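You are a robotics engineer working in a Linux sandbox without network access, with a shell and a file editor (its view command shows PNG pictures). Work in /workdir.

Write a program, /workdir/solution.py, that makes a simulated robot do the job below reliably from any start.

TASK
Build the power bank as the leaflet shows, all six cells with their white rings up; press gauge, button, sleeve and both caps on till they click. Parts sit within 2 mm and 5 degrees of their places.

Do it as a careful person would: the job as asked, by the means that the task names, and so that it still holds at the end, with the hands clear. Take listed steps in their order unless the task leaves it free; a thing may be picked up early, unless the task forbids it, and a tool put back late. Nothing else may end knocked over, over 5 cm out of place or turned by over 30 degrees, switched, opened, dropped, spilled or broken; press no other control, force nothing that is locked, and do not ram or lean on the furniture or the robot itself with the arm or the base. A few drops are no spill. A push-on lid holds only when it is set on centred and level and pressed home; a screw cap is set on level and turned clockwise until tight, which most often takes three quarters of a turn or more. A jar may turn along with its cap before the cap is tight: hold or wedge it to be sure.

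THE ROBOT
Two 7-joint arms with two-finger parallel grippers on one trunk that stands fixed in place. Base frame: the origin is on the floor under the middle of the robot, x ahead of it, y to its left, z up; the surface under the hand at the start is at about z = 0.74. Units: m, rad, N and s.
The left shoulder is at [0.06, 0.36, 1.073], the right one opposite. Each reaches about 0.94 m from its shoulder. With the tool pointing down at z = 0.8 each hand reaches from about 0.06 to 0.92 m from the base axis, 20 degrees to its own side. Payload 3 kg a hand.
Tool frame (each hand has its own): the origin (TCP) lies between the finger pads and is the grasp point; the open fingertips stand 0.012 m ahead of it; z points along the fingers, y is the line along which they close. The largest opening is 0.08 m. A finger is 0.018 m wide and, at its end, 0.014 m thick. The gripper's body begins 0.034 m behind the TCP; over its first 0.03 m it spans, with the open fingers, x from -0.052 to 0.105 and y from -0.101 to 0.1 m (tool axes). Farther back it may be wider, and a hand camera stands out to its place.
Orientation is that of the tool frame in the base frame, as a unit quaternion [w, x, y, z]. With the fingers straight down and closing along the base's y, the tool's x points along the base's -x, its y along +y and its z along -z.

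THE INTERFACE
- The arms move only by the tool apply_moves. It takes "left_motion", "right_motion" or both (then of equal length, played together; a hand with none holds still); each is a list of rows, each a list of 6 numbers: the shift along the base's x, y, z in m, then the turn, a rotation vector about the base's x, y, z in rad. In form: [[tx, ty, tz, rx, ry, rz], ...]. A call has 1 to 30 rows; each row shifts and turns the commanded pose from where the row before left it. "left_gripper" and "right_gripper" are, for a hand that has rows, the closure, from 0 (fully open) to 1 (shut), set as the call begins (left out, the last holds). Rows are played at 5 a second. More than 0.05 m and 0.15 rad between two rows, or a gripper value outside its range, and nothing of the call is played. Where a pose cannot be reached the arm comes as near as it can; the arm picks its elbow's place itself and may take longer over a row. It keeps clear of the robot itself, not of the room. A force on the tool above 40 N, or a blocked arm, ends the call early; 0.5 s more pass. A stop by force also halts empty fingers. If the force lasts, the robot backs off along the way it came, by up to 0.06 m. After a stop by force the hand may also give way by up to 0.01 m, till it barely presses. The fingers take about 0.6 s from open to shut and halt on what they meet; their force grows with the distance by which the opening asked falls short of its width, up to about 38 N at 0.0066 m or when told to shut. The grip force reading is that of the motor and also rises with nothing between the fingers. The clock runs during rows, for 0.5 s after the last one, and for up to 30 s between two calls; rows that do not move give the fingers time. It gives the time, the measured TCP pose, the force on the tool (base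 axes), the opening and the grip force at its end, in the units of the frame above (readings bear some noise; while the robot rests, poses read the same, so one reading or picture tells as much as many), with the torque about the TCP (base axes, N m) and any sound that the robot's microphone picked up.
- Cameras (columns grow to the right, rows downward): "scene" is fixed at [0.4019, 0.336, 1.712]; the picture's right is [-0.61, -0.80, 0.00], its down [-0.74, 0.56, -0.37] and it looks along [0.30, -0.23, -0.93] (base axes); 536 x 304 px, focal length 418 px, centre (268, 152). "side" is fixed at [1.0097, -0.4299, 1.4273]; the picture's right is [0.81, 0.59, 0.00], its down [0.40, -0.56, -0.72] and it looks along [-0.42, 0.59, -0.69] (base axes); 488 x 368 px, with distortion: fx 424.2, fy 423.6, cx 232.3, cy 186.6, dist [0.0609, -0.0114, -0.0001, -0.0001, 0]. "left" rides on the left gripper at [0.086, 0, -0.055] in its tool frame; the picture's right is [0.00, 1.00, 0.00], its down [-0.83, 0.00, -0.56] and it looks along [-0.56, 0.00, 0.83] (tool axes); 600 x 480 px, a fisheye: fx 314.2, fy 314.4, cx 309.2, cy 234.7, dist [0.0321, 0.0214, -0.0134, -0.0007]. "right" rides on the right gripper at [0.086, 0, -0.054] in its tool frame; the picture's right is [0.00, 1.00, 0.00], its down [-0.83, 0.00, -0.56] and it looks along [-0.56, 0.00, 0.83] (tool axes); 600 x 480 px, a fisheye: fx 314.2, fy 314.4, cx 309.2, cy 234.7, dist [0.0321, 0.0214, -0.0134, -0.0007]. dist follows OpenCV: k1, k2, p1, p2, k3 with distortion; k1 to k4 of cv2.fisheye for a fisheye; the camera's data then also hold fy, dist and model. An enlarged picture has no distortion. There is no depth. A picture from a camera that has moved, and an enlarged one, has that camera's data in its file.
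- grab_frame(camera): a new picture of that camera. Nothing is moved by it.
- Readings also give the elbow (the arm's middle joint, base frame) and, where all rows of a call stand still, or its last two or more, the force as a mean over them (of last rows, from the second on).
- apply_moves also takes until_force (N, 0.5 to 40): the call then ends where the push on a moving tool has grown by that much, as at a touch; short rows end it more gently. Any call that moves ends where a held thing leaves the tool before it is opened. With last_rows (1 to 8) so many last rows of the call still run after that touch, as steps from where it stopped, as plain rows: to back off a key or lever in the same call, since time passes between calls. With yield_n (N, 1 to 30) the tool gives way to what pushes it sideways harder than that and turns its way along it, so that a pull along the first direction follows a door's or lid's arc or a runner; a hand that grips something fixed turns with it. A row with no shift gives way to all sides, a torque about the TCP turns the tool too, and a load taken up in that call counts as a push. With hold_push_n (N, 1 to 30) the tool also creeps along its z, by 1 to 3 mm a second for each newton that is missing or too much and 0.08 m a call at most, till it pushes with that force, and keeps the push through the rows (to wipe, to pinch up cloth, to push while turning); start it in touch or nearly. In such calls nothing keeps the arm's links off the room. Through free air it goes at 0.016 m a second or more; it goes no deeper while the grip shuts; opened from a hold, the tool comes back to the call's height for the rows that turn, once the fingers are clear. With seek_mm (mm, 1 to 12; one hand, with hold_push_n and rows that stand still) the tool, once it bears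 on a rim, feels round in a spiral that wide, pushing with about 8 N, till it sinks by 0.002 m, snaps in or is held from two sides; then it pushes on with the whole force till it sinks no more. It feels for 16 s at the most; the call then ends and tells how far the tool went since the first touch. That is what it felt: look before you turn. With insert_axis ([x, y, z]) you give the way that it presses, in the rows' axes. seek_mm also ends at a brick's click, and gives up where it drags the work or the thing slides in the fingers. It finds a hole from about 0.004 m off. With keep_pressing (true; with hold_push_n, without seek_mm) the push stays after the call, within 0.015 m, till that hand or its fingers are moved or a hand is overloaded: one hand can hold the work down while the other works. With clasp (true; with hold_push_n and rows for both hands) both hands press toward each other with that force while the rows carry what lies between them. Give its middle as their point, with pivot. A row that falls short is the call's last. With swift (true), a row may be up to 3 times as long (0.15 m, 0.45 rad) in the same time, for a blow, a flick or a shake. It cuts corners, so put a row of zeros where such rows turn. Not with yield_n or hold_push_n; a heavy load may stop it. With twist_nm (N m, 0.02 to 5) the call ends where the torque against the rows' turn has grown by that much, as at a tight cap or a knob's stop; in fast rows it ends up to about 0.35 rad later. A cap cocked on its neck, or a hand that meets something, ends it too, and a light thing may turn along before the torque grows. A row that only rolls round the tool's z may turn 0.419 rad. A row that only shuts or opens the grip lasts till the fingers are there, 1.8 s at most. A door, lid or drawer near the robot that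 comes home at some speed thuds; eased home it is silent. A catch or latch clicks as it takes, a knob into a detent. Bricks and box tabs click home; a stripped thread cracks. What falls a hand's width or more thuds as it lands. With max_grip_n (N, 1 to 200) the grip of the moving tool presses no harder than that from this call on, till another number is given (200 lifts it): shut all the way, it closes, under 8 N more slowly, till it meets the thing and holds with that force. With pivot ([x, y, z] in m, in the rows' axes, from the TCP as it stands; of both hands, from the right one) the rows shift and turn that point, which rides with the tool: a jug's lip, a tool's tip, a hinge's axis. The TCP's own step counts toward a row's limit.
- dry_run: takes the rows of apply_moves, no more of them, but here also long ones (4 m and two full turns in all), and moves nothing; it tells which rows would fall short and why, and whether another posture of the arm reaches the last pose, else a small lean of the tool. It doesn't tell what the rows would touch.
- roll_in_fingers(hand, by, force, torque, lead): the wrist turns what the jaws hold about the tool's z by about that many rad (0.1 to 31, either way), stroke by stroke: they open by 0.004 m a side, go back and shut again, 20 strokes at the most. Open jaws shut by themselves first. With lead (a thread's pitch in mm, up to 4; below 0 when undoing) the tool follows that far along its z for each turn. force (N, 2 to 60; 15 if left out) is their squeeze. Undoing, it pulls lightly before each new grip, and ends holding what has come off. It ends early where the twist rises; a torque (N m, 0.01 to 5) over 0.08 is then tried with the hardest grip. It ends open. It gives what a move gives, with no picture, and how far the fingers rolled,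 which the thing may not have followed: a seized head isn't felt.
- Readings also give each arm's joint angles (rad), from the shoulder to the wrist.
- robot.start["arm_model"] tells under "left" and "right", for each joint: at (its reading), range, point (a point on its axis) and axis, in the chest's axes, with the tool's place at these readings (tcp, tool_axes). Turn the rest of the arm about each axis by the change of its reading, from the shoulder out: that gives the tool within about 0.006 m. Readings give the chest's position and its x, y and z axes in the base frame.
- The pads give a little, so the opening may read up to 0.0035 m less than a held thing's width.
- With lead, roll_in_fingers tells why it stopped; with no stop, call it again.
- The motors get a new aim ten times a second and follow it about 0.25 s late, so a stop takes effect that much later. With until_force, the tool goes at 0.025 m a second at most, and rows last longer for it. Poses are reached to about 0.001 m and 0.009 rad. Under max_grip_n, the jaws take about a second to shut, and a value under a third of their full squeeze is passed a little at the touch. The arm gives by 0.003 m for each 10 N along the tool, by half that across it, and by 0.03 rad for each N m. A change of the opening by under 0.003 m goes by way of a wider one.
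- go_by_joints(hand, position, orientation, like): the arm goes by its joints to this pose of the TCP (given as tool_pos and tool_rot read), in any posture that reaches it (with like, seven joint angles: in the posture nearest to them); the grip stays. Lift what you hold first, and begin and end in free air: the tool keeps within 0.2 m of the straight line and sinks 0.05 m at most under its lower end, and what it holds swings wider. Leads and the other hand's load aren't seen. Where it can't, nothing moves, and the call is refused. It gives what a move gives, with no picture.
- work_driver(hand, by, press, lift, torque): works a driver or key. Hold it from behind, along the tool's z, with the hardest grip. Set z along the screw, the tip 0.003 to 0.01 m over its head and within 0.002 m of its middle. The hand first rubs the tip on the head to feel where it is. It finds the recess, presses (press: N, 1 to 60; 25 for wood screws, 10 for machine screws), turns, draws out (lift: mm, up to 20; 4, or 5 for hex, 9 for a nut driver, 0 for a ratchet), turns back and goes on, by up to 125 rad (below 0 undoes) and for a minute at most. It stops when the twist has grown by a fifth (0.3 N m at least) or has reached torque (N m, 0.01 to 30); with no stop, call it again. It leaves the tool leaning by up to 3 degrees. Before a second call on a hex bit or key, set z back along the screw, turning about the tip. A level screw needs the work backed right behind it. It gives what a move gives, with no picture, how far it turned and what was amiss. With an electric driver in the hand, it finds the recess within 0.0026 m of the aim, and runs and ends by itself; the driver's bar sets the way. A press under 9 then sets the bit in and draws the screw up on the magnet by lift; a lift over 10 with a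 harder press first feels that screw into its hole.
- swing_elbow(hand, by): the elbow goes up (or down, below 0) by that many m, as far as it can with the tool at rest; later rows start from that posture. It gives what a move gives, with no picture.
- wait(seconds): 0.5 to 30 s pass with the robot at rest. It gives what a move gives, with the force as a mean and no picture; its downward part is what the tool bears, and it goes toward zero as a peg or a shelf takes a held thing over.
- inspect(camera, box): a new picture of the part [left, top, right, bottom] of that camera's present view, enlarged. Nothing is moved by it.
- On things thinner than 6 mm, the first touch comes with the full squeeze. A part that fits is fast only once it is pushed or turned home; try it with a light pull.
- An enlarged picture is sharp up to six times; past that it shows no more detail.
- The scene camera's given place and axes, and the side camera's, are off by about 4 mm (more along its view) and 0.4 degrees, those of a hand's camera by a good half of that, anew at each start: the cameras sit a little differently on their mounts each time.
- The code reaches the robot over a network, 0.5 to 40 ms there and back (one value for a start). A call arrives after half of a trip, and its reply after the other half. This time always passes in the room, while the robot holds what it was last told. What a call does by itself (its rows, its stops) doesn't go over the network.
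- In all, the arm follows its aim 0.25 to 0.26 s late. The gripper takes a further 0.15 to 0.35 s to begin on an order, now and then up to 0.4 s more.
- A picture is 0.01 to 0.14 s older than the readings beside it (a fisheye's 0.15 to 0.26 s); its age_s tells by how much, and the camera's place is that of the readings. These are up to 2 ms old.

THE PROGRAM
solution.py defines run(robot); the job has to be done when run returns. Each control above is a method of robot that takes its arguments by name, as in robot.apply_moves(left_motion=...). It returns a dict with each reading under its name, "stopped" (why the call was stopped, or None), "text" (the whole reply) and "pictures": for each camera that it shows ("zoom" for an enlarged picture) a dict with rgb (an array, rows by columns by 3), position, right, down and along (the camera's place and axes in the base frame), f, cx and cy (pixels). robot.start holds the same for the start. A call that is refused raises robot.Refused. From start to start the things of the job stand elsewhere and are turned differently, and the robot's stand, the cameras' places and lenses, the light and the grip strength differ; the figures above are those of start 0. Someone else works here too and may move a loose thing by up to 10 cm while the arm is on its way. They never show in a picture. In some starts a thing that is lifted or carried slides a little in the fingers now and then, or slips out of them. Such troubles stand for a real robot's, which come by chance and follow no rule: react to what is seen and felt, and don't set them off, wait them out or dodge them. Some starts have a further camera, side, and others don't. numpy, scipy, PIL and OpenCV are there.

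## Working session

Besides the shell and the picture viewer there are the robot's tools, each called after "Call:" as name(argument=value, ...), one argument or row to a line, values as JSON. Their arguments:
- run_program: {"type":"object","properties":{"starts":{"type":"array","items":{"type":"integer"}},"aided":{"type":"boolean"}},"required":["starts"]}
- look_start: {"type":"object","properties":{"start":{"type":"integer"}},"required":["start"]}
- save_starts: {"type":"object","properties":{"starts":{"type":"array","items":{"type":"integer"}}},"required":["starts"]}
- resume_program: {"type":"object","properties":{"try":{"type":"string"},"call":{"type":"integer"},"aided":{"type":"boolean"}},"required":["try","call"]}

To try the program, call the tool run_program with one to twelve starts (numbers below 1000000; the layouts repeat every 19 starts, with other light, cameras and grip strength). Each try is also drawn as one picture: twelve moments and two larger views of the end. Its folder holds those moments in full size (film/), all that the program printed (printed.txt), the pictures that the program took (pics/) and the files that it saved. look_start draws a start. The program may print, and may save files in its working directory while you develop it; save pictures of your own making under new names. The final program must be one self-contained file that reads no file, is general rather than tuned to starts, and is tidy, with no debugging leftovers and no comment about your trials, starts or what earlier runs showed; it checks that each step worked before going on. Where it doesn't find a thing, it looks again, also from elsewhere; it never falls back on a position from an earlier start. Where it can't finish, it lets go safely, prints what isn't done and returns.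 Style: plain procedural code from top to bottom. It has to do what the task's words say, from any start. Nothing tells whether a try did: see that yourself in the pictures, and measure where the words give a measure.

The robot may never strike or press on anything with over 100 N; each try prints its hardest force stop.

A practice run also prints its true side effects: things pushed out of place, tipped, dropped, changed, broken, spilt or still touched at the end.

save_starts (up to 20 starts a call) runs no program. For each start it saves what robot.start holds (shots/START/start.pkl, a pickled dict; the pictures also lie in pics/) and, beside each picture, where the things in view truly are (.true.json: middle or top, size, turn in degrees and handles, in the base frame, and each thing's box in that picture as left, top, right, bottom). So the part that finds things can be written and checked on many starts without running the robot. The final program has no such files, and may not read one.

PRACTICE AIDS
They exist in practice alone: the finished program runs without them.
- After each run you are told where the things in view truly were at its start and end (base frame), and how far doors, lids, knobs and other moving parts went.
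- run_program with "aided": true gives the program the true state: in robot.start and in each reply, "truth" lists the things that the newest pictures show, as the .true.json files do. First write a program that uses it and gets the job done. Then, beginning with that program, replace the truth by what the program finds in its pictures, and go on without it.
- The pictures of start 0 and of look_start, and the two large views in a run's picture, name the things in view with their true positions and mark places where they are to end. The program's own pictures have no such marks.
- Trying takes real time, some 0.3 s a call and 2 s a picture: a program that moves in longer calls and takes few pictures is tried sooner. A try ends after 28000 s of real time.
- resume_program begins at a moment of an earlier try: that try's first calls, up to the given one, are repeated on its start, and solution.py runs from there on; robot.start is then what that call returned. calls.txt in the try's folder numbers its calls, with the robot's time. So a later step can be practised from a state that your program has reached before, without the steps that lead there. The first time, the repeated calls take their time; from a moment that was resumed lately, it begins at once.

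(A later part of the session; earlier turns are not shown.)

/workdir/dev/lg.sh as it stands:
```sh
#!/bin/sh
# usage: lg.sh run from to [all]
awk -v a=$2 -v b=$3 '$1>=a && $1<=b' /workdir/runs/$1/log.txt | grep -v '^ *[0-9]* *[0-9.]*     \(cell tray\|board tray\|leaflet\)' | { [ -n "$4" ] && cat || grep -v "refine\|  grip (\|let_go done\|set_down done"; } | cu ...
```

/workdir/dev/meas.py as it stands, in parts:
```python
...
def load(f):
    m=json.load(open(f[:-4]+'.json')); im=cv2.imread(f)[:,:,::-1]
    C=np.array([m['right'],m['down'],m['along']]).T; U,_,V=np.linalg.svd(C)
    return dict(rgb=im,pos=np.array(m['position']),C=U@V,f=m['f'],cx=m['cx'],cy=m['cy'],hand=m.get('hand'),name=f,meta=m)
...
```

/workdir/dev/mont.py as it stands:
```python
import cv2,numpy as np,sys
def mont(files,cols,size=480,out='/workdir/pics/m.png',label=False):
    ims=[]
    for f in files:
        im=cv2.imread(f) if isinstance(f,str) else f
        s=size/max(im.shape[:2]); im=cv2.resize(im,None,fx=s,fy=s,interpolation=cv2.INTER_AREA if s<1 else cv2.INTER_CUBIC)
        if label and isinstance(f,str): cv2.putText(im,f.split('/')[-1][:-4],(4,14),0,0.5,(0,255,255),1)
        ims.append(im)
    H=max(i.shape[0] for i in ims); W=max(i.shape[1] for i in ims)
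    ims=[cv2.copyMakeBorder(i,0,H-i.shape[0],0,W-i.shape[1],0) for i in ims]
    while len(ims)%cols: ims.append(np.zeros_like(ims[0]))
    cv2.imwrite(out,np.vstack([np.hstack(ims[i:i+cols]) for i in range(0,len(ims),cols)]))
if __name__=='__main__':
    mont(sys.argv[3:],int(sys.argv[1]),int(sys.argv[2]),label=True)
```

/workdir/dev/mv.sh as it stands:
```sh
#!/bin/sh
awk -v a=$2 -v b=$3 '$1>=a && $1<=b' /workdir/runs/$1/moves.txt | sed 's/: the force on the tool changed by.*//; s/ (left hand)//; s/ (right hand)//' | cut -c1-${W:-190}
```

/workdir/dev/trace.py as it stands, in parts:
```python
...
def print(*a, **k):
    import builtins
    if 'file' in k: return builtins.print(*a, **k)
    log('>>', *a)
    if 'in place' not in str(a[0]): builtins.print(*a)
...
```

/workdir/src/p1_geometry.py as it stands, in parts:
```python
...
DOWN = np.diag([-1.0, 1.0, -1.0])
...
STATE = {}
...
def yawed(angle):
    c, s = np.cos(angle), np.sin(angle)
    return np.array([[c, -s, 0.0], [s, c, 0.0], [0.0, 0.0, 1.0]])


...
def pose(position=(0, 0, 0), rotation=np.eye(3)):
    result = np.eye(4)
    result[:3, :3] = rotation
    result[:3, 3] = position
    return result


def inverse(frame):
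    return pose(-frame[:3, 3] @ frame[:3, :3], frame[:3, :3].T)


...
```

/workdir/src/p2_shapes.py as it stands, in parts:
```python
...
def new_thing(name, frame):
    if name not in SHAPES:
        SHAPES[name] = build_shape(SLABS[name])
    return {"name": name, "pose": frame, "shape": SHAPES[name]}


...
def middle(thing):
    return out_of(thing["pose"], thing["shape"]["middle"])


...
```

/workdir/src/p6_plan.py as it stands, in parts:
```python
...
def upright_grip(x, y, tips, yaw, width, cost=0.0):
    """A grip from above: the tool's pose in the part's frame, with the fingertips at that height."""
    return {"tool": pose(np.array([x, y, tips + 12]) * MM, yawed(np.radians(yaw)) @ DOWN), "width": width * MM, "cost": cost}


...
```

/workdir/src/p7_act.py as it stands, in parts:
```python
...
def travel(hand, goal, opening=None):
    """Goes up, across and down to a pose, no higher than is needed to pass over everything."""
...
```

```bash
cd /workdir; dev/mv.sh 020_start3 324 335; dev/mv.sh 020_start3 365 373;  dev/lg.sh 020_start3 377 432 all | grep -v "^ *[0-9]* *[0-9.]*     [a-z ]* (" | cut -c1-170 | head -60; python3 dev/mont.py 4 400 $(ls runs/020_start3/v/*.jpg | awk -F/ '$4>"0322" && $4<"0432"' | grep "aim\|sits" | head -16)
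```

```text
 324  583.8 l move<travel<go_over<aim 14 (755.50 -30.60 876.50) yaw -14.70 tilt 0.26 F [-0.2 -0.1 -0.1] gap 17.8/22 
 327  586.9 l move<travel<aim<insert 10 (735.10 -15.60 831.00) yaw -13.44 tilt 0.41 F [ 0.1 -0.2  0.5] gap 17.8/23 
 328  588.0 l move<aim<insert 3 (735.90 -16.00 830.90) yaw -13.44 tilt 0.41 F [ 1.3 -0.4  0. ] gap 17.8/22 
 330  589.5 l feel_in<insert 3 (738.20 -15.60 829.30) yaw -12.87 tilt 2.98 F [ 0.5  1.1 10.3] gap 17.8/22 
 331  590.5 l lower<feel_in<insert 29 (736.90 -16.00 829.30) yaw -12.87 tilt 3.22 F [-0.1  0.1 -0.3] gap 17.8/22 stopped in row 3
 332  591.6 l feel_in<insert 3 (736.30 -16.30 829.00) yaw -12.98 tilt 3.37 F [-0.8  3.  19.3] gap 17.8/22 
 333  592.5 l lower<feel_in<insert 28 (735.40 -15.90 828.30) yaw -12.98 tilt 3.39 F [1.  0.6 0.1] gap 17.8/22 stopped in row 2
 334  593.6 l feel_in<insert 3 (735.80 -15.00 823.10) yaw -12.98 tilt 3.26 F [ 0.8  0.  -1.3] gap 17.8/22 
 335  598.1 l lower<feel_in<insert 21 (735.80 -15.30 809.90) yaw -12.98 tilt 3.39 F [ 0.3  0.6 -0.2] gap 17.8/22 stopped in row 20
 365  655.1 l move<travel<go_over<aim 14 (692.10 -66.10 878.00) yaw -103.49 tilt 0.00 F [-0.8 -0.4 -0.6] gap 17.7/22 
 368  658.2 l move<travel<aim<insert 10 (695.70 -42.50 837.60) yaw -103.49 tilt 0.32 F [-1.3  1.8 12.6] gap 17.7/22 
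 369  659.3 l move<travel<aim<insert 3 (696.10 -42.80 836.90) yaw -103.49 tilt 0.41 F [-0.6  0.2 10.4] gap 17.7/22 
 370  660.5 l move<travel<aim<insert 3 (696.10 -42.90 836.90) yaw -103.49 tilt 0.36 F [-0.7 -0.3 10.7] gap 17.7/22 
 371  662.5 l move<free_hand<clear_hands 7 (696.30 -42.80 852.20) yaw -103.49 tilt 0.36 F [-0.1  0.3 -0.4] gap 17.7/22 
 372  666.9 l move<travel<set_down<free_hand 17 (602.70 0.10 826.80) yaw -30.16 tilt 0.11 F [-1.   0.8 -0.2] gap 17.7/22 
 377  674.9     let_go done 
 377  674.9   set_down done 
 379  682.0 clear_hands done 
 379  682.0 ==== STEP 8 cell real 1529
 379  682.0 PLAN cell : cell left seat cost -0.1 from (599.08 2.41 745.00) yaw -30.00 tilt 0.00 to (695.53 -36.27 752.04) yaw -103.23 tilt 0.14 w 18 m 0.006 tool (603.41 
 381  687.9   refine cell [381] NEAR s=0.81 n=182 (599.02 1.91 744.91) yaw -32.09 tilt 0.12
 381  687.9   refine cell [381] LEVEL s=0.80 n=182 (598.90 1.98 745.00) yaw -44.84 tilt 0.01
 381  687.9 EXAMINE cell (598.90 1.98 745.00) yaw -44.84 tilt 0.01 err [ 0.9 -0.   0.5] yaw 86.2 T0 flat  0.3s
 381  687.9 PLAN cell : cell left seat cost -0.1 from (598.90 1.98 745.00) yaw -44.84 tilt 0.01 to (695.53 -36.27 752.04) yaw -103.23 tilt 0.14 w 18 m 0.006 tool (603.23 
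 383  690.5   refine cell [381, 383] NEAR s=0.50 n=362 (598.98 1.98 744.89) yaw -44.84 tilt 0.05
 383  690.5   refine cell [381, 383] LEVEL s=0.50 n=362 (598.91 2.02 745.00) yaw -45.00 tilt 0.00
 383  690.5   refine cell [383] STEADY s=0.75 n=179 (599.17 2.49 744.98) yaw -45.11 tilt 0.02
 387  697.5 TAKE cell (599.36 2.81 756.98) yaw -30.02 tilt 0.06 err [ 0.3 -0.2 -0.6] yaw -79.0 T1 flat  0.4s
 389  701.5       refine cell [389] IN_GRIP s=0.57 n=141 (694.71 -60.91 816.02) yaw -103.55 tilt 0.47
 389  701.5       refine cell [389] SLID s=0.57 n=141 (694.71 -60.92 816.01) yaw -103.58 tilt 0.47
 390  701.5     refine foot+green+grey+cell+cell+cell [390] LEVEL s=0.41 n=1224 (707.92 -16.27 745.26) yaw -58.04 tilt 0.13
 393  705.8       refine cell [393] IN_GRIP s=0.50 n=84 (696.45 -35.65 768.61) yaw -103.08 tilt 0.26
 393  705.8       refine cell [393] SLID s=0.50 n=84 (696.41 -35.89 768.56) yaw -103.07 tilt 0.30
 393  705.8     refine grey [393] STEADY s=0.42 n=138 (708.53 -16.12 750.42) yaw -58.00 tilt 0.18
 393  705.8   AIM cell (696.45 -35.65 768.61) yaw -103.08 tilt 0.26 err [ 0.6 -0.7  0.1] yaw -79.1 T0 flat  0.9s
 396  713.2   feel_in done 
 399  718.2   let_go done 
 402  720.5     refine foot+green+grey+cell+cell+cell [400, 402]  s=0.29 n=2364 (708.77 -16.31 745.27) yaw -57.71 tilt 0.16
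 402  720.5     refine cell [400, 402] STEADY s=0.48 n=246 (697.71 -36.57 752.10) yaw -102.75 tilt 0.29
 402  720.5     refine cell [400, 402] ASKEW s=0.56 n=243 (697.32 -35.84 752.25) yaw -102.78 tilt 0.95
 402  720.5   SITS_RIGHT cell (697.71 -36.57 752.10) yaw -102.75 tilt 0.29 err [ 0.9 -0.6  0.5] yaw -78.8 T1 flat True 1.0s
 402  720.5 INSERT cell (697.71 -36.57 752.10) yaw -102.75 tilt 0.29 err [ 0.9 -0.6  0.5] yaw -78.8 T1 flat  2.3s
 402  720.5 >> The cell is in place.
 402  720.5 ==== STEP 9 red real 1640
 402  720.5 PLAN red : red left seat cost -0.0 from (584.69 478.44 742.48) yaw 34.93 tilt 3.92 to (709.03 -16.32 809.03) yaw 122.28 tilt 0.19 w 44 m 0.006 tool (584.66 47
 404  727.1   refine red [404] NEAR s=0.89 n=373 (585.66 480.15 742.28) yaw 34.62 tilt 4.33
 404  727.1   refine red [404] LEVEL s=0.48 n=374 (585.80 480.76 740.01) yaw 35.07 tilt 0.00
 406  730.3   refine red [404, 406] LOOSE s=0.83 n=759 (585.74 479.96 741.61) yaw 34.56 tilt 4.28
 406  730.3   refine red [404, 406] LEVEL s=0.47 n=765 (585.86 480.70 740.01) yaw 35.13 tilt 0.00
 406  730.3 EXAMINE red (585.74 479.96 741.61) yaw 34.56 tilt 4.28 err [ 0.7 -0.5 -1.8] yaw 0.6 T4   0.8s
 406  730.3 PLAN red : red left seat cost -0.0 from (585.74 479.96 741.61) yaw 34.56 tilt 4.28 to (709.03 -16.32 809.03) yaw 122.28 tilt 0.19 w 44 m 0.006 tool (585.63 48
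 408  734.4   refine red [404, 406, 408] NEAR s=0.60 n=1138 (585.65 479.93 742.07) yaw 34.59 tilt 4.93
 408  734.4   refine red [404, 406, 408] LEVEL s=0.37 n=1142 (585.82 480.70 740.01) yaw 35.14 tilt 0.00
 408  734.4   refine red [408] STEADY s=0.76 n=381 (586.02 479.15 742.07) yaw 34.67 tilt 4.74
 412  741.6 TAKE red (585.75 479.34 754.65) yaw 34.41 tilt 4.67 err [ 0.7 -0.  -1.8] yaw 0.4 T4   0.7s
 414  747.5       refine red [414] IN_GRIP s=0.64 n=342 (753.83 8.61 864.56) yaw 121.83 tilt 1.76
 414  747.5       refine red [414] SLID s=0.63 n=341 (753.71 8.54 864.59) yaw 121.84 tilt 1.67
 415  747.5     refine foot+green+grey+cell+cell+cell [415] LEVEL s=0.46 n=1227 (707.85 -16.61 745.27) yaw -57.82 tilt 0.19
 418  751.4       refine red [418] IN_GRIP s=0.67 n=342 (707.42 -16.82 824.23) yaw 122.20 tilt 0.12
 418  751.4       refine red [418] SLID s=0.67 n=342 (707.44 -16.81 824.22) yaw 122.20 tilt 0.10
 418  751.4     refine grey+cell+cell+cell+cell+cell+ [418] STEADY s=0.30 n=282 (708.11 -16.73 750.44) yaw -58.20 tilt 0.23
 418  751.4   AIM red (707.42 -16.82 824.23) yaw 122.20 tilt 0.12 err [ 0.4 -0.8 -1.2] yaw 0.2 T0   1.4s
 420  757.0   feel_in done 
 422  760.3   let_go done 
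 425  762.3     refine foot+green+grey+cell+cell+cell [423, 425]  s=0.40 n=1536 (708.28 -17.36 745.28) yaw -57.78 tilt 0.21
 425  762.3     refine red [423, 425] STEADY s=0.52 n=731 (708.63 -17.42 808.95) yaw 122.20 tilt 0.30
 425  762.3     refine red [423, 425] ASKEW s=0.56 n=701 (708.51 -17.38 808.96) yaw 122.22 tilt 1.22
 425  762.3   SITS_RIGHT red (708.63 -17.42 808.95) yaw 122.20 tilt 0.30 err [-0.3 -0.4 -0.5] yaw 0.2 T1  True 1.3s
 425  762.3 INSERT red (708.63 -17.42 808.95) yaw 122.20 tilt 0.30 err [-0.3 -0.4 -0.5] yaw 0.2 T1   3.1s
 425  762.3 >> The red is in place.
 425  762.3 ==== STEP 10 yellow real 1753
 425  762.3 PLAN yellow : sleeve left stage cost 1.2 from (612.36 127.62 739.99) yaw 176.26 tilt 0.01 to (608.25 182.25 740.00) yaw -90.00 tilt 0.00 w 52 m 0.006 tool (61
 427  773.0   refine sleeve [427] NEAR s=0.88 n=362 (612.91 125.98 739.56) yaw 176.37 tilt 1.47
 427  773.0   refine sleeve [427] LEVEL s=0.72 n=360 (612.95 127.96 740.01) yaw 176.35 tilt 0.01
 429  776.2   refine sleeve [427, 429] LOOSE s=0.73 n=707 (612.60 128.16 740.08) yaw 176.28 tilt 0.27
```

View /workdir/pics/m.png

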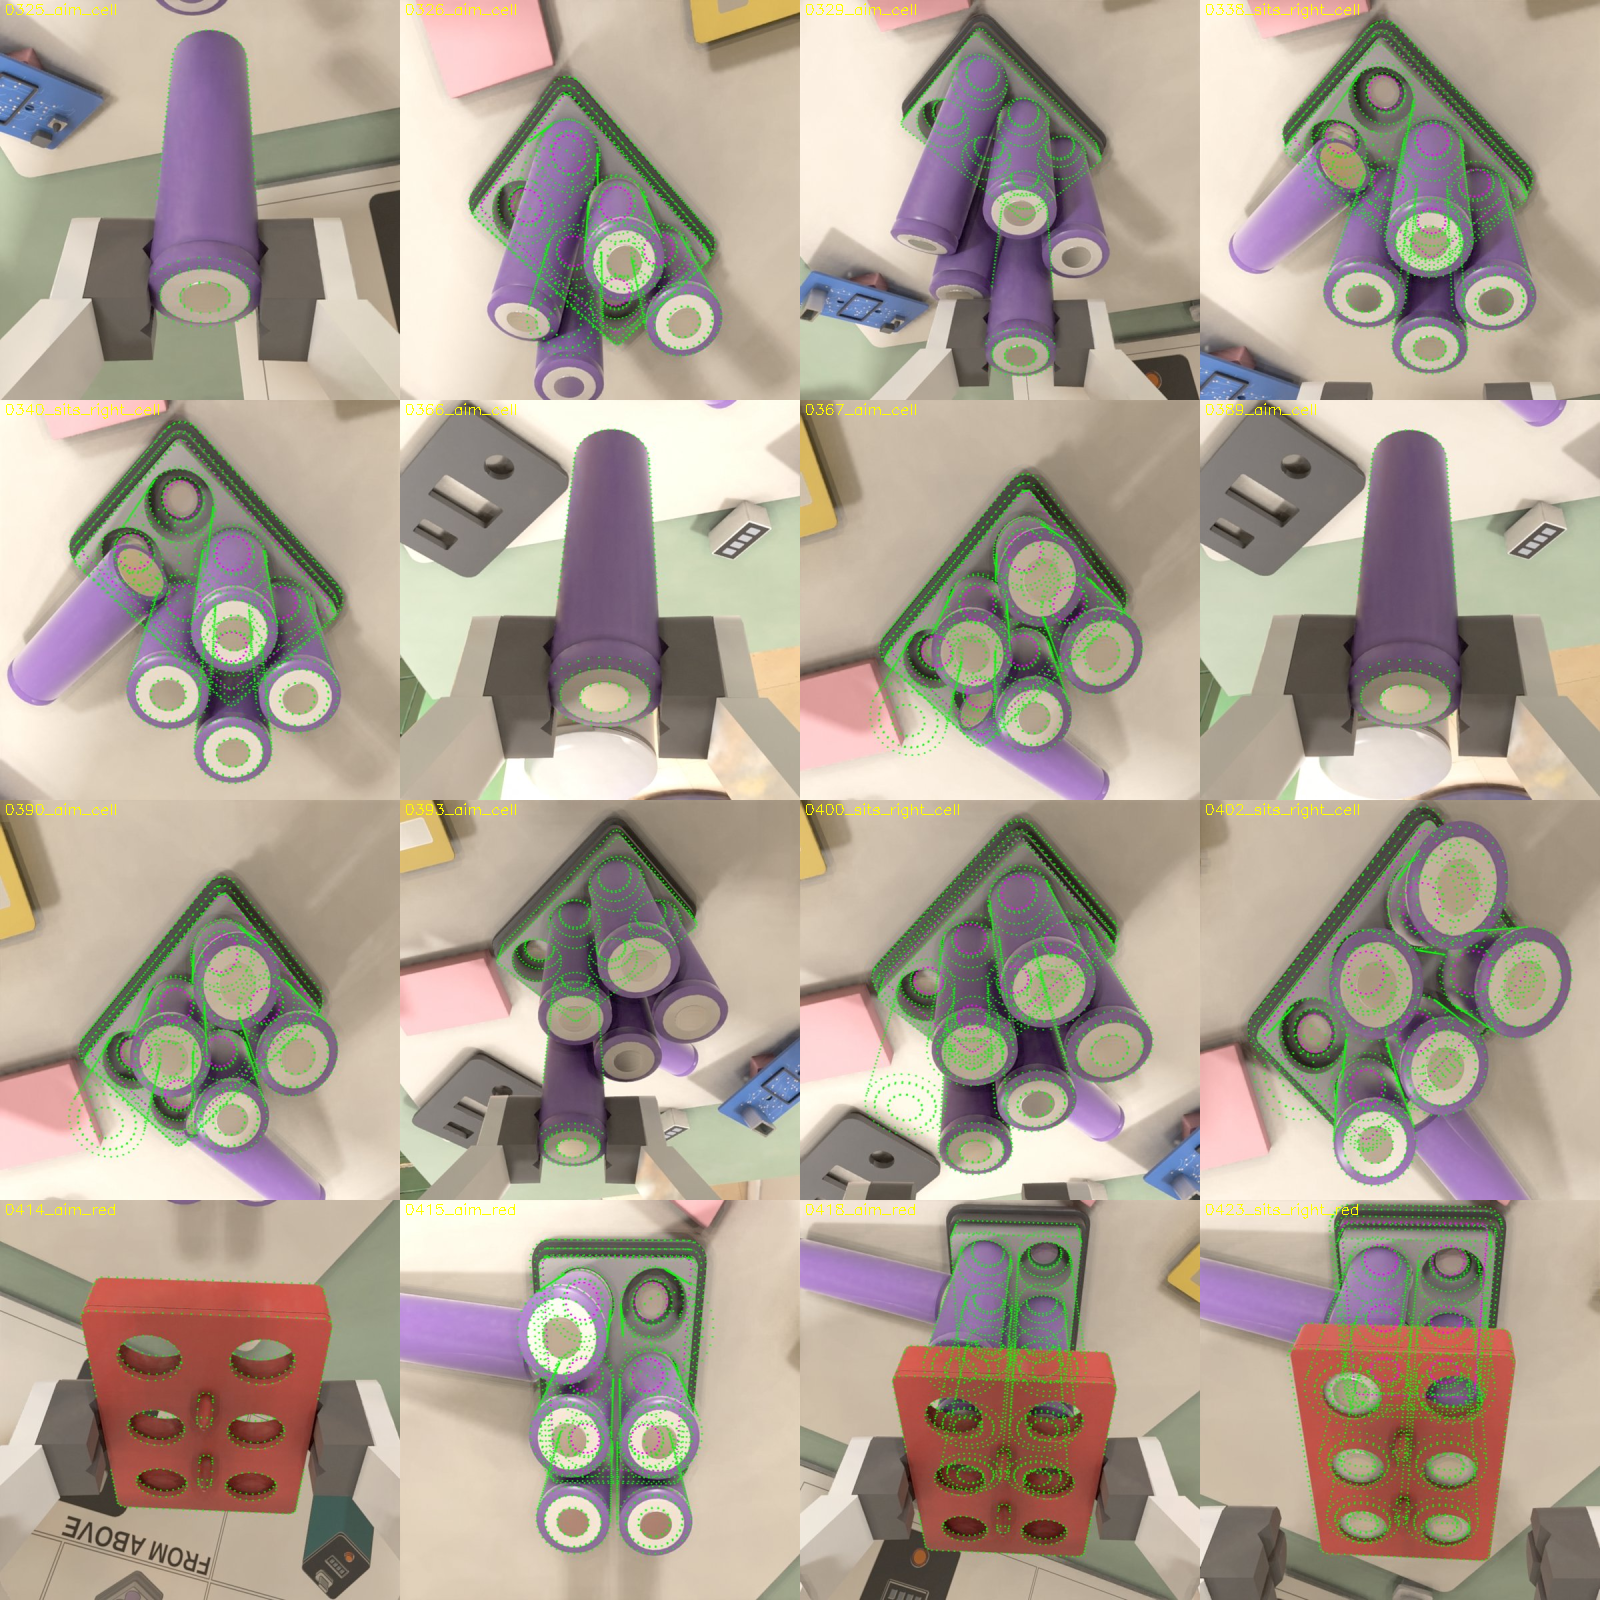

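```bash
cd /workdir; dev/mv.sh 020_start3 281 296; ls runs/020_start3/pics | sed -n '95,125p' | tr '\n' ' '; python3 - <<'EOF'
exec(open('/workdir/dev/lib.py').read())
for f in sorted(glob.glob('runs/020_start3/v/0[23]*.pkl')):
    n=int(f.split('/')[-1][:4])
    if 285<n<330:
        d=pickle.load(open(f,'rb')); print(n,[(np.round(np.array(t['centre'])*1e3).astype(int).tolist(),t['tilt']) for t in d['truth'] if 'cell' in t['name'] and 'round' in t['name']])
EOF
```

```text
 281  502.1 l take 5 (551.30 339.30 801.90) yaw 2.98 tilt 0.11 F [-0.1  0.   0.1] gap 17.6/22 
 282  503.6 l move<take 5 (551.30 339.30 814.00) yaw 2.98 tilt 0.11 F [0.9 0.  0.2] gap 17.6/22 
 283  508.5 l move<travel<go_over<aim 21 (753.70 8.20 877.00) yaw 29.43 tilt 0.26 F [-0.3  0.6 -0.4] gap 17.6/22 
 286  511.8 l move<travel<aim<insert 11 (680.70 -18.60 831.00) yaw 30.85 tilt 0.26 F [ 1.  -0.1  0. ] gap 17.6/22 
 287  513.0 l move<aim<insert 3 (680.70 -18.50 830.90) yaw 30.85 tilt 0.26 F [-0.8  0.2  0. ] gap 17.6/21 
 289  514.5 l feel_in<insert 3 (680.80 -17.90 825.00) yaw 30.02 tilt 0.36 F [-0.1  0.  -1.5] gap 17.6/22 
 290  518.7 l lower<feel_in<insert 19 (681.60 -17.50 813.60) yaw 30.02 tilt 0.36 F [ 0.3 -0.8  0.4] gap 17.6/22 stopped in row 19
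 291  520.6 l let_go<insert 5 (681.60 -17.50 813.70) yaw 30.02 tilt 0.36 F [-0.3  0.2 -0.1] gap 24.3/0 
 292  522.2 l move<let_go<insert 5 (681.50 -17.20 838.70) yaw 30.02 tilt 0.36 F [-0.7 -0.6  0.3] gap 24.3/0 
 294  524.4 l move<travel<go_over<sits_right 8 (730.30 8.70 899.00) yaw 30.02 tilt 0.36 F [-0.3  0.2  0.9] gap 24.3/0 
 296  529.0 l move<travel<go_over<examine 14 (627.80 148.00 887.50) yaw -63.76 tilt 0.36 F [-0.3  0.2  1. ] gap 30.6/0 
091_zoom.json 091_zoom.png 093_zoom.json 093_zoom.png 094_zoom.json 094_zoom.png 097_zoom.json 097_zoom.png 098_zoom.json 098_zoom.png 100_zoom.json 100_zoom.png 101_zoom.json 101_zoom.png 103_zoom.json 103_zoom.png 104_zoom.json 104_zoom.png 107_zoom.json 107_zoom.png 108_zoom.json 108_zoom.png 112_zoom.json 112_zoom.png 114_zoom.json 114_zoom.png 126_zoom.json 126_zoom.png 127_zoom.json 127_zoom.png 129_zoom.json 288 [([711, -24, 784], 0), ([719, 4, 784], 0), ([883, 452, 772], 0), ([606, 198, 772], 0), ([682, -18, 801], 0), ([701, -5, 784], 0)]
293 [([712, -24, 784], 0), ([719, 4, 784], 0), ([883, 452, 772], 0), ([606, 198, 772], 0), ([683, -17, 784], 0), ([701, -5, 784], 0)]
295 [([712, -24, 784], 0), ([719, 4, 784], 0), ([883, 452, 772], 0), ([606, 198, 772], 0), ([683, -17, 784], 0), ([701, -5, 784], 0)]
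297 [([712, -24, 784], 0), ([719, 4, 784], 0), ([883, 452, 772], 0), ([606, 198, 772], 0), ([683, -17, 784], 0), ([701, -5, 784], 0)]
299 [([712, -24, 784], 0), ([719, 4, 784], 0), ([883, 452, 772], 0), ([606, 198, 772], 0), ([683, -17, 784], 0), ([701, -5, 784], 0)]
306 [([720, -27, 786], 17), ([720, 3, 784], 1), ([883, 452, 772], 0), ([742, -27, 851], 25), ([696, -26, 785], 32), ([702, -8, 784], 1)]
309 [([721, -27, 786], 17), ([720, 4, 784], 1), ([883, 452, 772], 0), ([598, -44, 798], 2), ([696, -26, 785], 33), ([702, -7, 784], 1)]
317 [([721, -27, 786], 17), ([720, 4, 784], 1), ([883, 452, 772], 0), ([599, -46, 777], 0), ([696, -26, 785], 33), ([702, -7, 784], 1)]
319 [([721, -27, 786], 17), ([720, 4, 784], 1), ([883, 452, 772], 0), ([599, -46, 777], 0), ([696, -26, 785], 33), ([702, -7, 784], 1)]
325 [([721, -27, 786], 17), ([720, 4, 784], 1), ([883, 452, 772], 0), ([750, -29, 848], 1), ([697, -26, 785], 33), ([702, -7, 784], 1)]
326 [([721, -27, 786], 17), ([720, 4, 784], 1), ([883, 452, 772], 0), ([750, -29, 848], 1), ([697, -26, 785], 33), ([702, -7, 784], 1)]
329 [([719, -29, 786], 16), ([719, 3, 784], 1), ([883, 452, 772], 0), ([732, -15, 804], 4), ([695, -27, 786], 32), ([701, -8, 784], 1)]
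```

```bash
cd /workdir; cat >> dev/lib.py <<'EOF'
def load_state(run,n):
    S,no=pickle.load(open('/workdir/runs/%s/state%d.pkl'%(run,n),'rb')); STATE.clear(); STATE.update(S)
    for t in STATE['things']+STATE['stack']: t['shape']=new_thing(t['name'],None)['shape']
    return no
EOF
python3 - <<'EOF'
exec(open('/workdir/dev/lib.py').read())
load_state('020_start3',295)
th=[t for t in STATE['things'] if t['name']=='cell' and abs(t['pose'][0,3]-.606)<.003][0]
start=pose([.6094,.1938,.8123],yawed(np.radians(-62))@DOWN); goal=pose([.7577,-.0307,.8772],yawed(np.radians(-14.7))@DOWN)
STATE['aim']['left']=start; STATE['held']=dict(hand='left',thing=th,grip=inverse(upright_grip(5,0,49,0,18)['tool']),width=.0183)
STATE['reply']={'left_finger_gap':.0173}
def move(hand,legs,stride=0,opening=None):
    for l in legs: print([np.round(f[:3,3]*1e3).tolist() for f in l])
travel('left',goal)
print([ (t['name'],np.round(middle(t)*1e3).tolist(), any(t is u for u in STATE['things'])) for t in STATE['stack']])
EOF
grep -n "^30[3-6] " runs/020_start3/calls.txt
```

```text
[[609.0, 194.0, 846.0]]
[[513.0, 175.0, 846.0], [494.0, 156.0, 846.0], [506.0, 138.0, 846.0], [519.0, 119.0, 846.0], [531.0, 100.0, 846.0], [544.0, 82.0, 846.0], [556.0, 63.0, 850.0], [568.0, 44.0, 856.0], [581.0, 25.0, 861.0], [593.0, 7.0, 866.0], [637.0, -12.0, 872.0], [758.0, -31.0, 877.0]]
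[('foot', [706.0, -15.0, 750.0], True), ('green', [707.0, -16.0, 749.0], True), ('grey', [707.0, -15.0, 756.0], True), ('cell', [702.0, -7.0, 785.0], True), ('cell', [712.0, -24.0, 785.0], True), ('cell', [720.0, 4.0, 784.0], True), ('cell', [683.0, -17.0, 784.0], True)]
303:303 537.8 s apply_moves
304:304 539.3 s apply_moves
305:305 544.3 s apply_moves
306:306 544.3 s inspect
```

```bash
cd /workdir; W=200 dev/lg.sh 020_start1 150 1220 | grep "STEP\|PLAN\|>> Tr\|SURVEY\|##" | sed 's/ w [0-9]* m .*//' | awk '{k=$0; sub(/^ *[0-9]+ +[0-9.]+ /,"",k); print}' | cut -c1-175 | sed -n '1,75p'
```

```text
 153  244.2 SURVEY 43s 20
 153  244.2 ==== STEP 0 foot real 739
 153  244.2 PLAN foot : foot left stage cost 1.8 from (589.29 216.48 740.00) yaw 64.88 tilt 0.00 to (623.25 -53.25 745.00) yaw 90.00 tilt 0.00
 155  278.4 PLAN foot : foot left stage cost 1.9 from (587.69 215.85 739.99) yaw 64.64 tilt 0.00 to (623.25 -53.25 745.00) yaw 90.00 tilt 0.00
 171  306.8 ==== STEP 1 green real 810
 171  306.8 PLAN green : cell left stage cost 0.6 from (714.57 303.91 747.22) yaw -10.47 tilt 0.59 to (708.75 57.75 745.00) yaw 150.00 tilt 0.00
 173  315.3 PLAN green : cell left stage cost 0.6 from (715.60 302.81 745.01) yaw -10.37 tilt 0.03 to (708.75 57.75 745.00) yaw 150.00 tilt 0.00
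 186  341.2 PLAN green : green left seat cost 0.9 from (784.12 305.23 756.20) yaw 90.14 tilt 1.04 to (623.35 -53.29 748.00) yaw 89.74 tilt 0.00
 189  345.3 PLAN green : green left seat cost 0.9 from (784.28 303.66 754.00) yaw 90.23 tilt 0.01 to (623.35 -53.29 748.00) yaw 89.74 tilt 0.00
 214  377.6 ==== STEP 2 grey real 917
 214  377.6 PLAN grey : grey left seat cost -0.1 from (613.19 534.49 741.82) yaw 50.31 tilt 0.18 to (622.87 -53.43 749.87) yaw 89.74 tilt 0.01
 216  384.5 PLAN grey : grey left seat cost -0.1 from (612.99 533.93 740.00) yaw 50.33 tilt 0.01 to (622.87 -53.43 749.87) yaw 89.74 tilt 0.01
 234  414.0 ==== STEP 3 cell real 983
 234  414.0 PLAN cell : cell left seat cost -0.2 from (769.48 550.99 742.31) yaw 0.26 tilt 0.72 to (623.67 -63.83 751.52) yaw -90.08 tilt 0.05
 236  422.1 PLAN cell : cell left seat cost -0.2 from (770.04 550.90 740.00) yaw -4.56 tilt 0.02 to (623.67 -63.83 751.52) yaw -90.08 tilt 0.05
 255  453.9 ==== STEP 4 cell real 1053
 255  453.9 PLAN cell : cell left seat cost -0.2 from (709.90 58.21 745.00) yaw 150.00 tilt 0.00 to (622.21 -44.74 751.66) yaw 89.02 tilt 0.06
 257  458.0 PLAN cell : cell left seat cost -0.2 from (708.25 58.29 745.01) yaw 136.80 tilt 0.04 to (622.21 -44.74 751.66) yaw 89.02 tilt 0.06
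 277  489.3 ==== STEP 5 cell real 1121
 277  489.3 PLAN cell : cell left seat cost -0.2 from (772.60 231.28 740.00) yaw 24.88 tilt 0.00 to (600.23 -66.29 751.78) yaw 179.31 tilt 0.09
 279  495.0 PLAN cell : cell left seat cost -0.2 from (773.31 230.21 740.00) yaw 26.87 tilt 0.02 to (600.23 -66.29 751.78) yaw 179.31 tilt 0.09
 298  524.2 ==== STEP 6 cell real 1179
 298  524.2 PLAN cell : cell left seat cost -0.2 from (555.36 125.13 742.49) yaw -5.27 tilt 0.36 to (643.30 -65.71 751.89) yaw -0.61 tilt 0.01
 300  528.0 PLAN cell : cell left seat cost -0.2 from (554.36 125.49 740.00) yaw -8.00 tilt 0.02 to (643.30 -65.71 751.89) yaw -0.61 tilt 0.01
 310  542.9 >> Trouble with the cell: the cell has slid in the fingers.
 320  563.9 ==== STEP 6 cell real 1234
 320  563.9 PLAN cell : cell left seat cost -0.2 from (697.14 40.72 745.00) yaw -30.00 tilt 0.00 to (643.30 -65.71 751.89) yaw -0.61 tilt 0.01
 322  569.9 PLAN cell : cell left seat cost -0.2 from (696.75 40.86 745.00) yaw -31.56 tilt 0.03 to (643.30 -65.71 751.89) yaw -0.61 tilt 0.01
 341  597.7 ==== STEP 7 cell real 1305
 341  597.7 PLAN cell : cell left seat cost -0.2 from (651.30 290.14 747.18) yaw -0.88 tilt 0.30 to (601.54 -44.84 751.97) yaw 133.82 tilt 0.04
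 343  602.6 PLAN cell : cell left seat cost -0.2 from (651.40 289.67 745.00) yaw -0.15 tilt 0.03 to (601.54 -44.84 751.97) yaw 133.82 tilt 0.04
 361  632.1 ==== STEP 8 cell real 1374
 361  632.1 PLAN cell : cell left stage cost 2.4 from (933.72 455.77 741.50) yaw 10.02 tilt 0.17 to (696.75 41.25 745.00) yaw -30.00 tilt 0.00
 363  640.4 PLAN cell : cell left stage cost 4.0 from (935.28 454.19 740.00) yaw 10.47 tilt 0.02 to (696.75 41.25 745.00) yaw -90.00 tilt 0.00
 384  675.8 >> Trouble with the cell: the cell is not between the fingers.
 426  725.7 SURVEY 35s 20
 426  725.7 ==== STEP 8 cell real 1560
 426  725.7 PLAN cell : cell left stage cost 0.7 from (759.34 338.81 754.18) yaw -126.97 tilt 90.00 to (685.30 26.25 754.07) yaw 180.00 tilt 90.00
 430  763.4 PLAN cell : cell left stage cost 0.7 from (758.90 338.34 756.15) yaw -127.20 tilt 90.28 to (685.30 26.25 754.07) yaw 180.00 tilt 90.00
 445  793.1 PLAN cell : cell left stage cost 0.6 from (685.56 26.21 754.07) yaw 180.00 tilt 90.00 to (685.30 26.25 754.07) yaw 180.00 tilt 90.00
 450  803.5 PLAN cell : cell left stage cost 0.6 from (684.35 29.49 756.13) yaw -179.73 tilt 90.36 to (685.30 26.25 754.07) yaw 180.00 tilt 90.00
 463  828.5 PLAN cell : cell left stage cost 0.6 from (685.53 26.23 754.07) yaw 180.00 tilt 90.00 to (685.30 26.25 754.07) yaw 180.00 tilt 90.00
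 468  838.8 PLAN cell : cell left stage cost 0.6 from (684.69 30.39 756.24) yaw 179.85 tilt 90.40 to (685.30 26.25 754.07) yaw 180.00 tilt 90.00
 479  861.6 PLAN cell : cell left stage cost 0.6 from (686.58 25.72 754.07) yaw 180.00 tilt 90.00 to (685.30 26.25 754.07) yaw 180.00 tilt 90.00
 484  871.9 PLAN cell : cell left stage cost 0.6 from (684.69 25.55 755.77) yaw 179.82 tilt 90.25 to (685.30 26.25 754.07) yaw 180.00 tilt 90.00
 496  896.7 PLAN cell : cell left stage cost 0.6 from (685.15 26.24 754.07) yaw 180.00 tilt 90.00 to (685.30 26.25 754.07) yaw 180.00 tilt 90.00
 501  907.0 PLAN cell : cell left stage cost 0.6 from (684.44 21.10 755.94) yaw -179.73 tilt 90.21 to (685.30 26.25 754.07) yaw 180.00 tilt 90.00
 513  931.0 PLAN cell : cell left stage cost 0.6 from (685.62 26.11 754.07) yaw 180.00 tilt 90.00 to (685.30 26.25 754.07) yaw 180.00 tilt 90.00
 518  941.2 PLAN cell : cell left stage cost 0.6 from (684.61 26.00 755.53) yaw -179.65 tilt 90.22 to (685.30 26.25 754.07) yaw 180.00 tilt 90.00
 529  964.5 PLAN cell : cell left stage cost 0.6 from (685.18 25.31 754.07) yaw 180.00 tilt 90.00 to (685.30 26.25 754.07) yaw 180.00 tilt 90.00
 534  975.1 PLAN cell : cell left stage cost 0.6 from (684.13 25.33 756.38) yaw 179.94 tilt 90.50 to (685.30 26.25 754.07) yaw 180.00 tilt 90.00
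 546  999.3 PLAN cell : cell left stage cost 0.6 from (685.38 25.90 754.07) yaw 180.00 tilt 90.00 to (685.30 26.25 754.07) yaw 180.00 tilt 90.00
 551 1009.7 PLAN cell : cell left stage cost 0.6 from (684.40 26.01 755.83) yaw 179.92 tilt 90.17 to (685.30 26.25 754.07) yaw 180.00 tilt 90.00
 562 1033.1 >> Trouble with the cell: the cell doesn't come nearer to its place.
 603 1081.5 SURVEY 39s 20
 603 1081.5 ==== STEP 8 cell real 2278
 603 1081.5 PLAN cell : cell left stage cost 0.6 from (749.16 26.44 754.15) yaw 0.11 tilt 90.00 to (748.70 27.75 754.07) yaw 0.00 tilt 90.00
 608 1121.6 PLAN cell : cell left stage cost 0.6 from (748.96 26.73 754.78) yaw 0.27 tilt 89.56 to (748.70 27.75 754.07) yaw 0.00 tilt 90.00
 622 1148.8 PLAN cell : cell left stage cost 0.6 from (748.77 27.41 754.07) yaw 0.00 tilt 90.00 to (748.70 27.75 754.07) yaw 0.00 tilt 90.00
 627 1159.4 PLAN cell : cell left stage cost 0.6 from (747.59 27.39 756.30) yaw 0.25 tilt 89.68 to (748.70 27.75 754.07) yaw 0.00 tilt 90.00
 638 1183.6 PLAN cell : cell left stage cost 0.6 from (748.08 27.83 754.07) yaw 0.00 tilt 90.00 to (748.70 27.75 754.07) yaw 0.00 tilt 90.00
 643 1194.3 PLAN cell : cell left stage cost 0.6 from (747.27 27.72 756.78) yaw -0.28 tilt 89.85 to (748.70 27.75 754.07) yaw 0.00 tilt 90.00
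 652 1214.2 >> Trouble with the cell: something is in the way of the cell.
 702 1278.4 SURVEY 40s 20
 702 1278.4 ==== STEP 8 cell real 2767
 702 1278.4 PLAN cell : cell left stage cost 0.9 from (706.89 32.55 754.15) yaw 90.37 tilt 90.00 to (707.25 31.70 754.06) yaw 90.00 tilt 90.00
 707 1318.7 PLAN cell : cell left stage cost 0.9 from (706.16 32.19 755.80) yaw 90.10 tilt 90.33 to (707.25 31.70 754.06) yaw 90.00 tilt 90.00
 720 1343.6 PLAN cell : cell left stage cost 0.9 from (707.92 32.24 754.06) yaw 90.00 tilt 90.00 to (707.25 31.70 754.06) yaw 90.00 tilt 90.00
 725 1353.9 PLAN cell : cell left stage cost 0.9 from (707.12 33.46 756.49) yaw 90.25 tilt 90.49 to (707.25 31.70 754.06) yaw 90.00 tilt 90.00
 738 1378.7 PLAN cell : cell left stage cost 0.9 from (708.11 30.80 754.06) yaw 90.00 tilt 90.00 to (707.25 31.70 754.06) yaw 90.00 tilt 90.00
 743 1388.8 PLAN cell : cell left stage cost 0.9 from (707.15 30.90 756.25) yaw 89.89 tilt 90.36 to (707.25 31.70 754.06) yaw 90.00 tilt 90.00
 756 1413.6 PLAN cell : cell left stage cost 0.9 from (707.73 31.68 754.06) yaw 90.00 tilt 90.00 to (707.25 31.70 754.06) yaw 90.00 tilt 90.00
 761 1423.8 PLAN cell : cell left stage cost 0.9 from (706.07 33.58 756.41) yaw 89.80 tilt 90.42 to (707.25 31.70 754.06) yaw 90.00 tilt 90.00
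 772 1446.9 PLAN cell : cell left stage cost 0.9 from (707.44 31.50 754.06) yaw 90.00 tilt 90.00 to (707.25 31.70 754.06) yaw 90.00 tilt 90.00
 777 1456.9 PLAN cell : cell left stage cost 0.9 from (706.50 31.84 756.25) yaw 89.91 tilt 90.58 to (707.25 31.70 754.06) yaw 90.00 tilt 90.00
```

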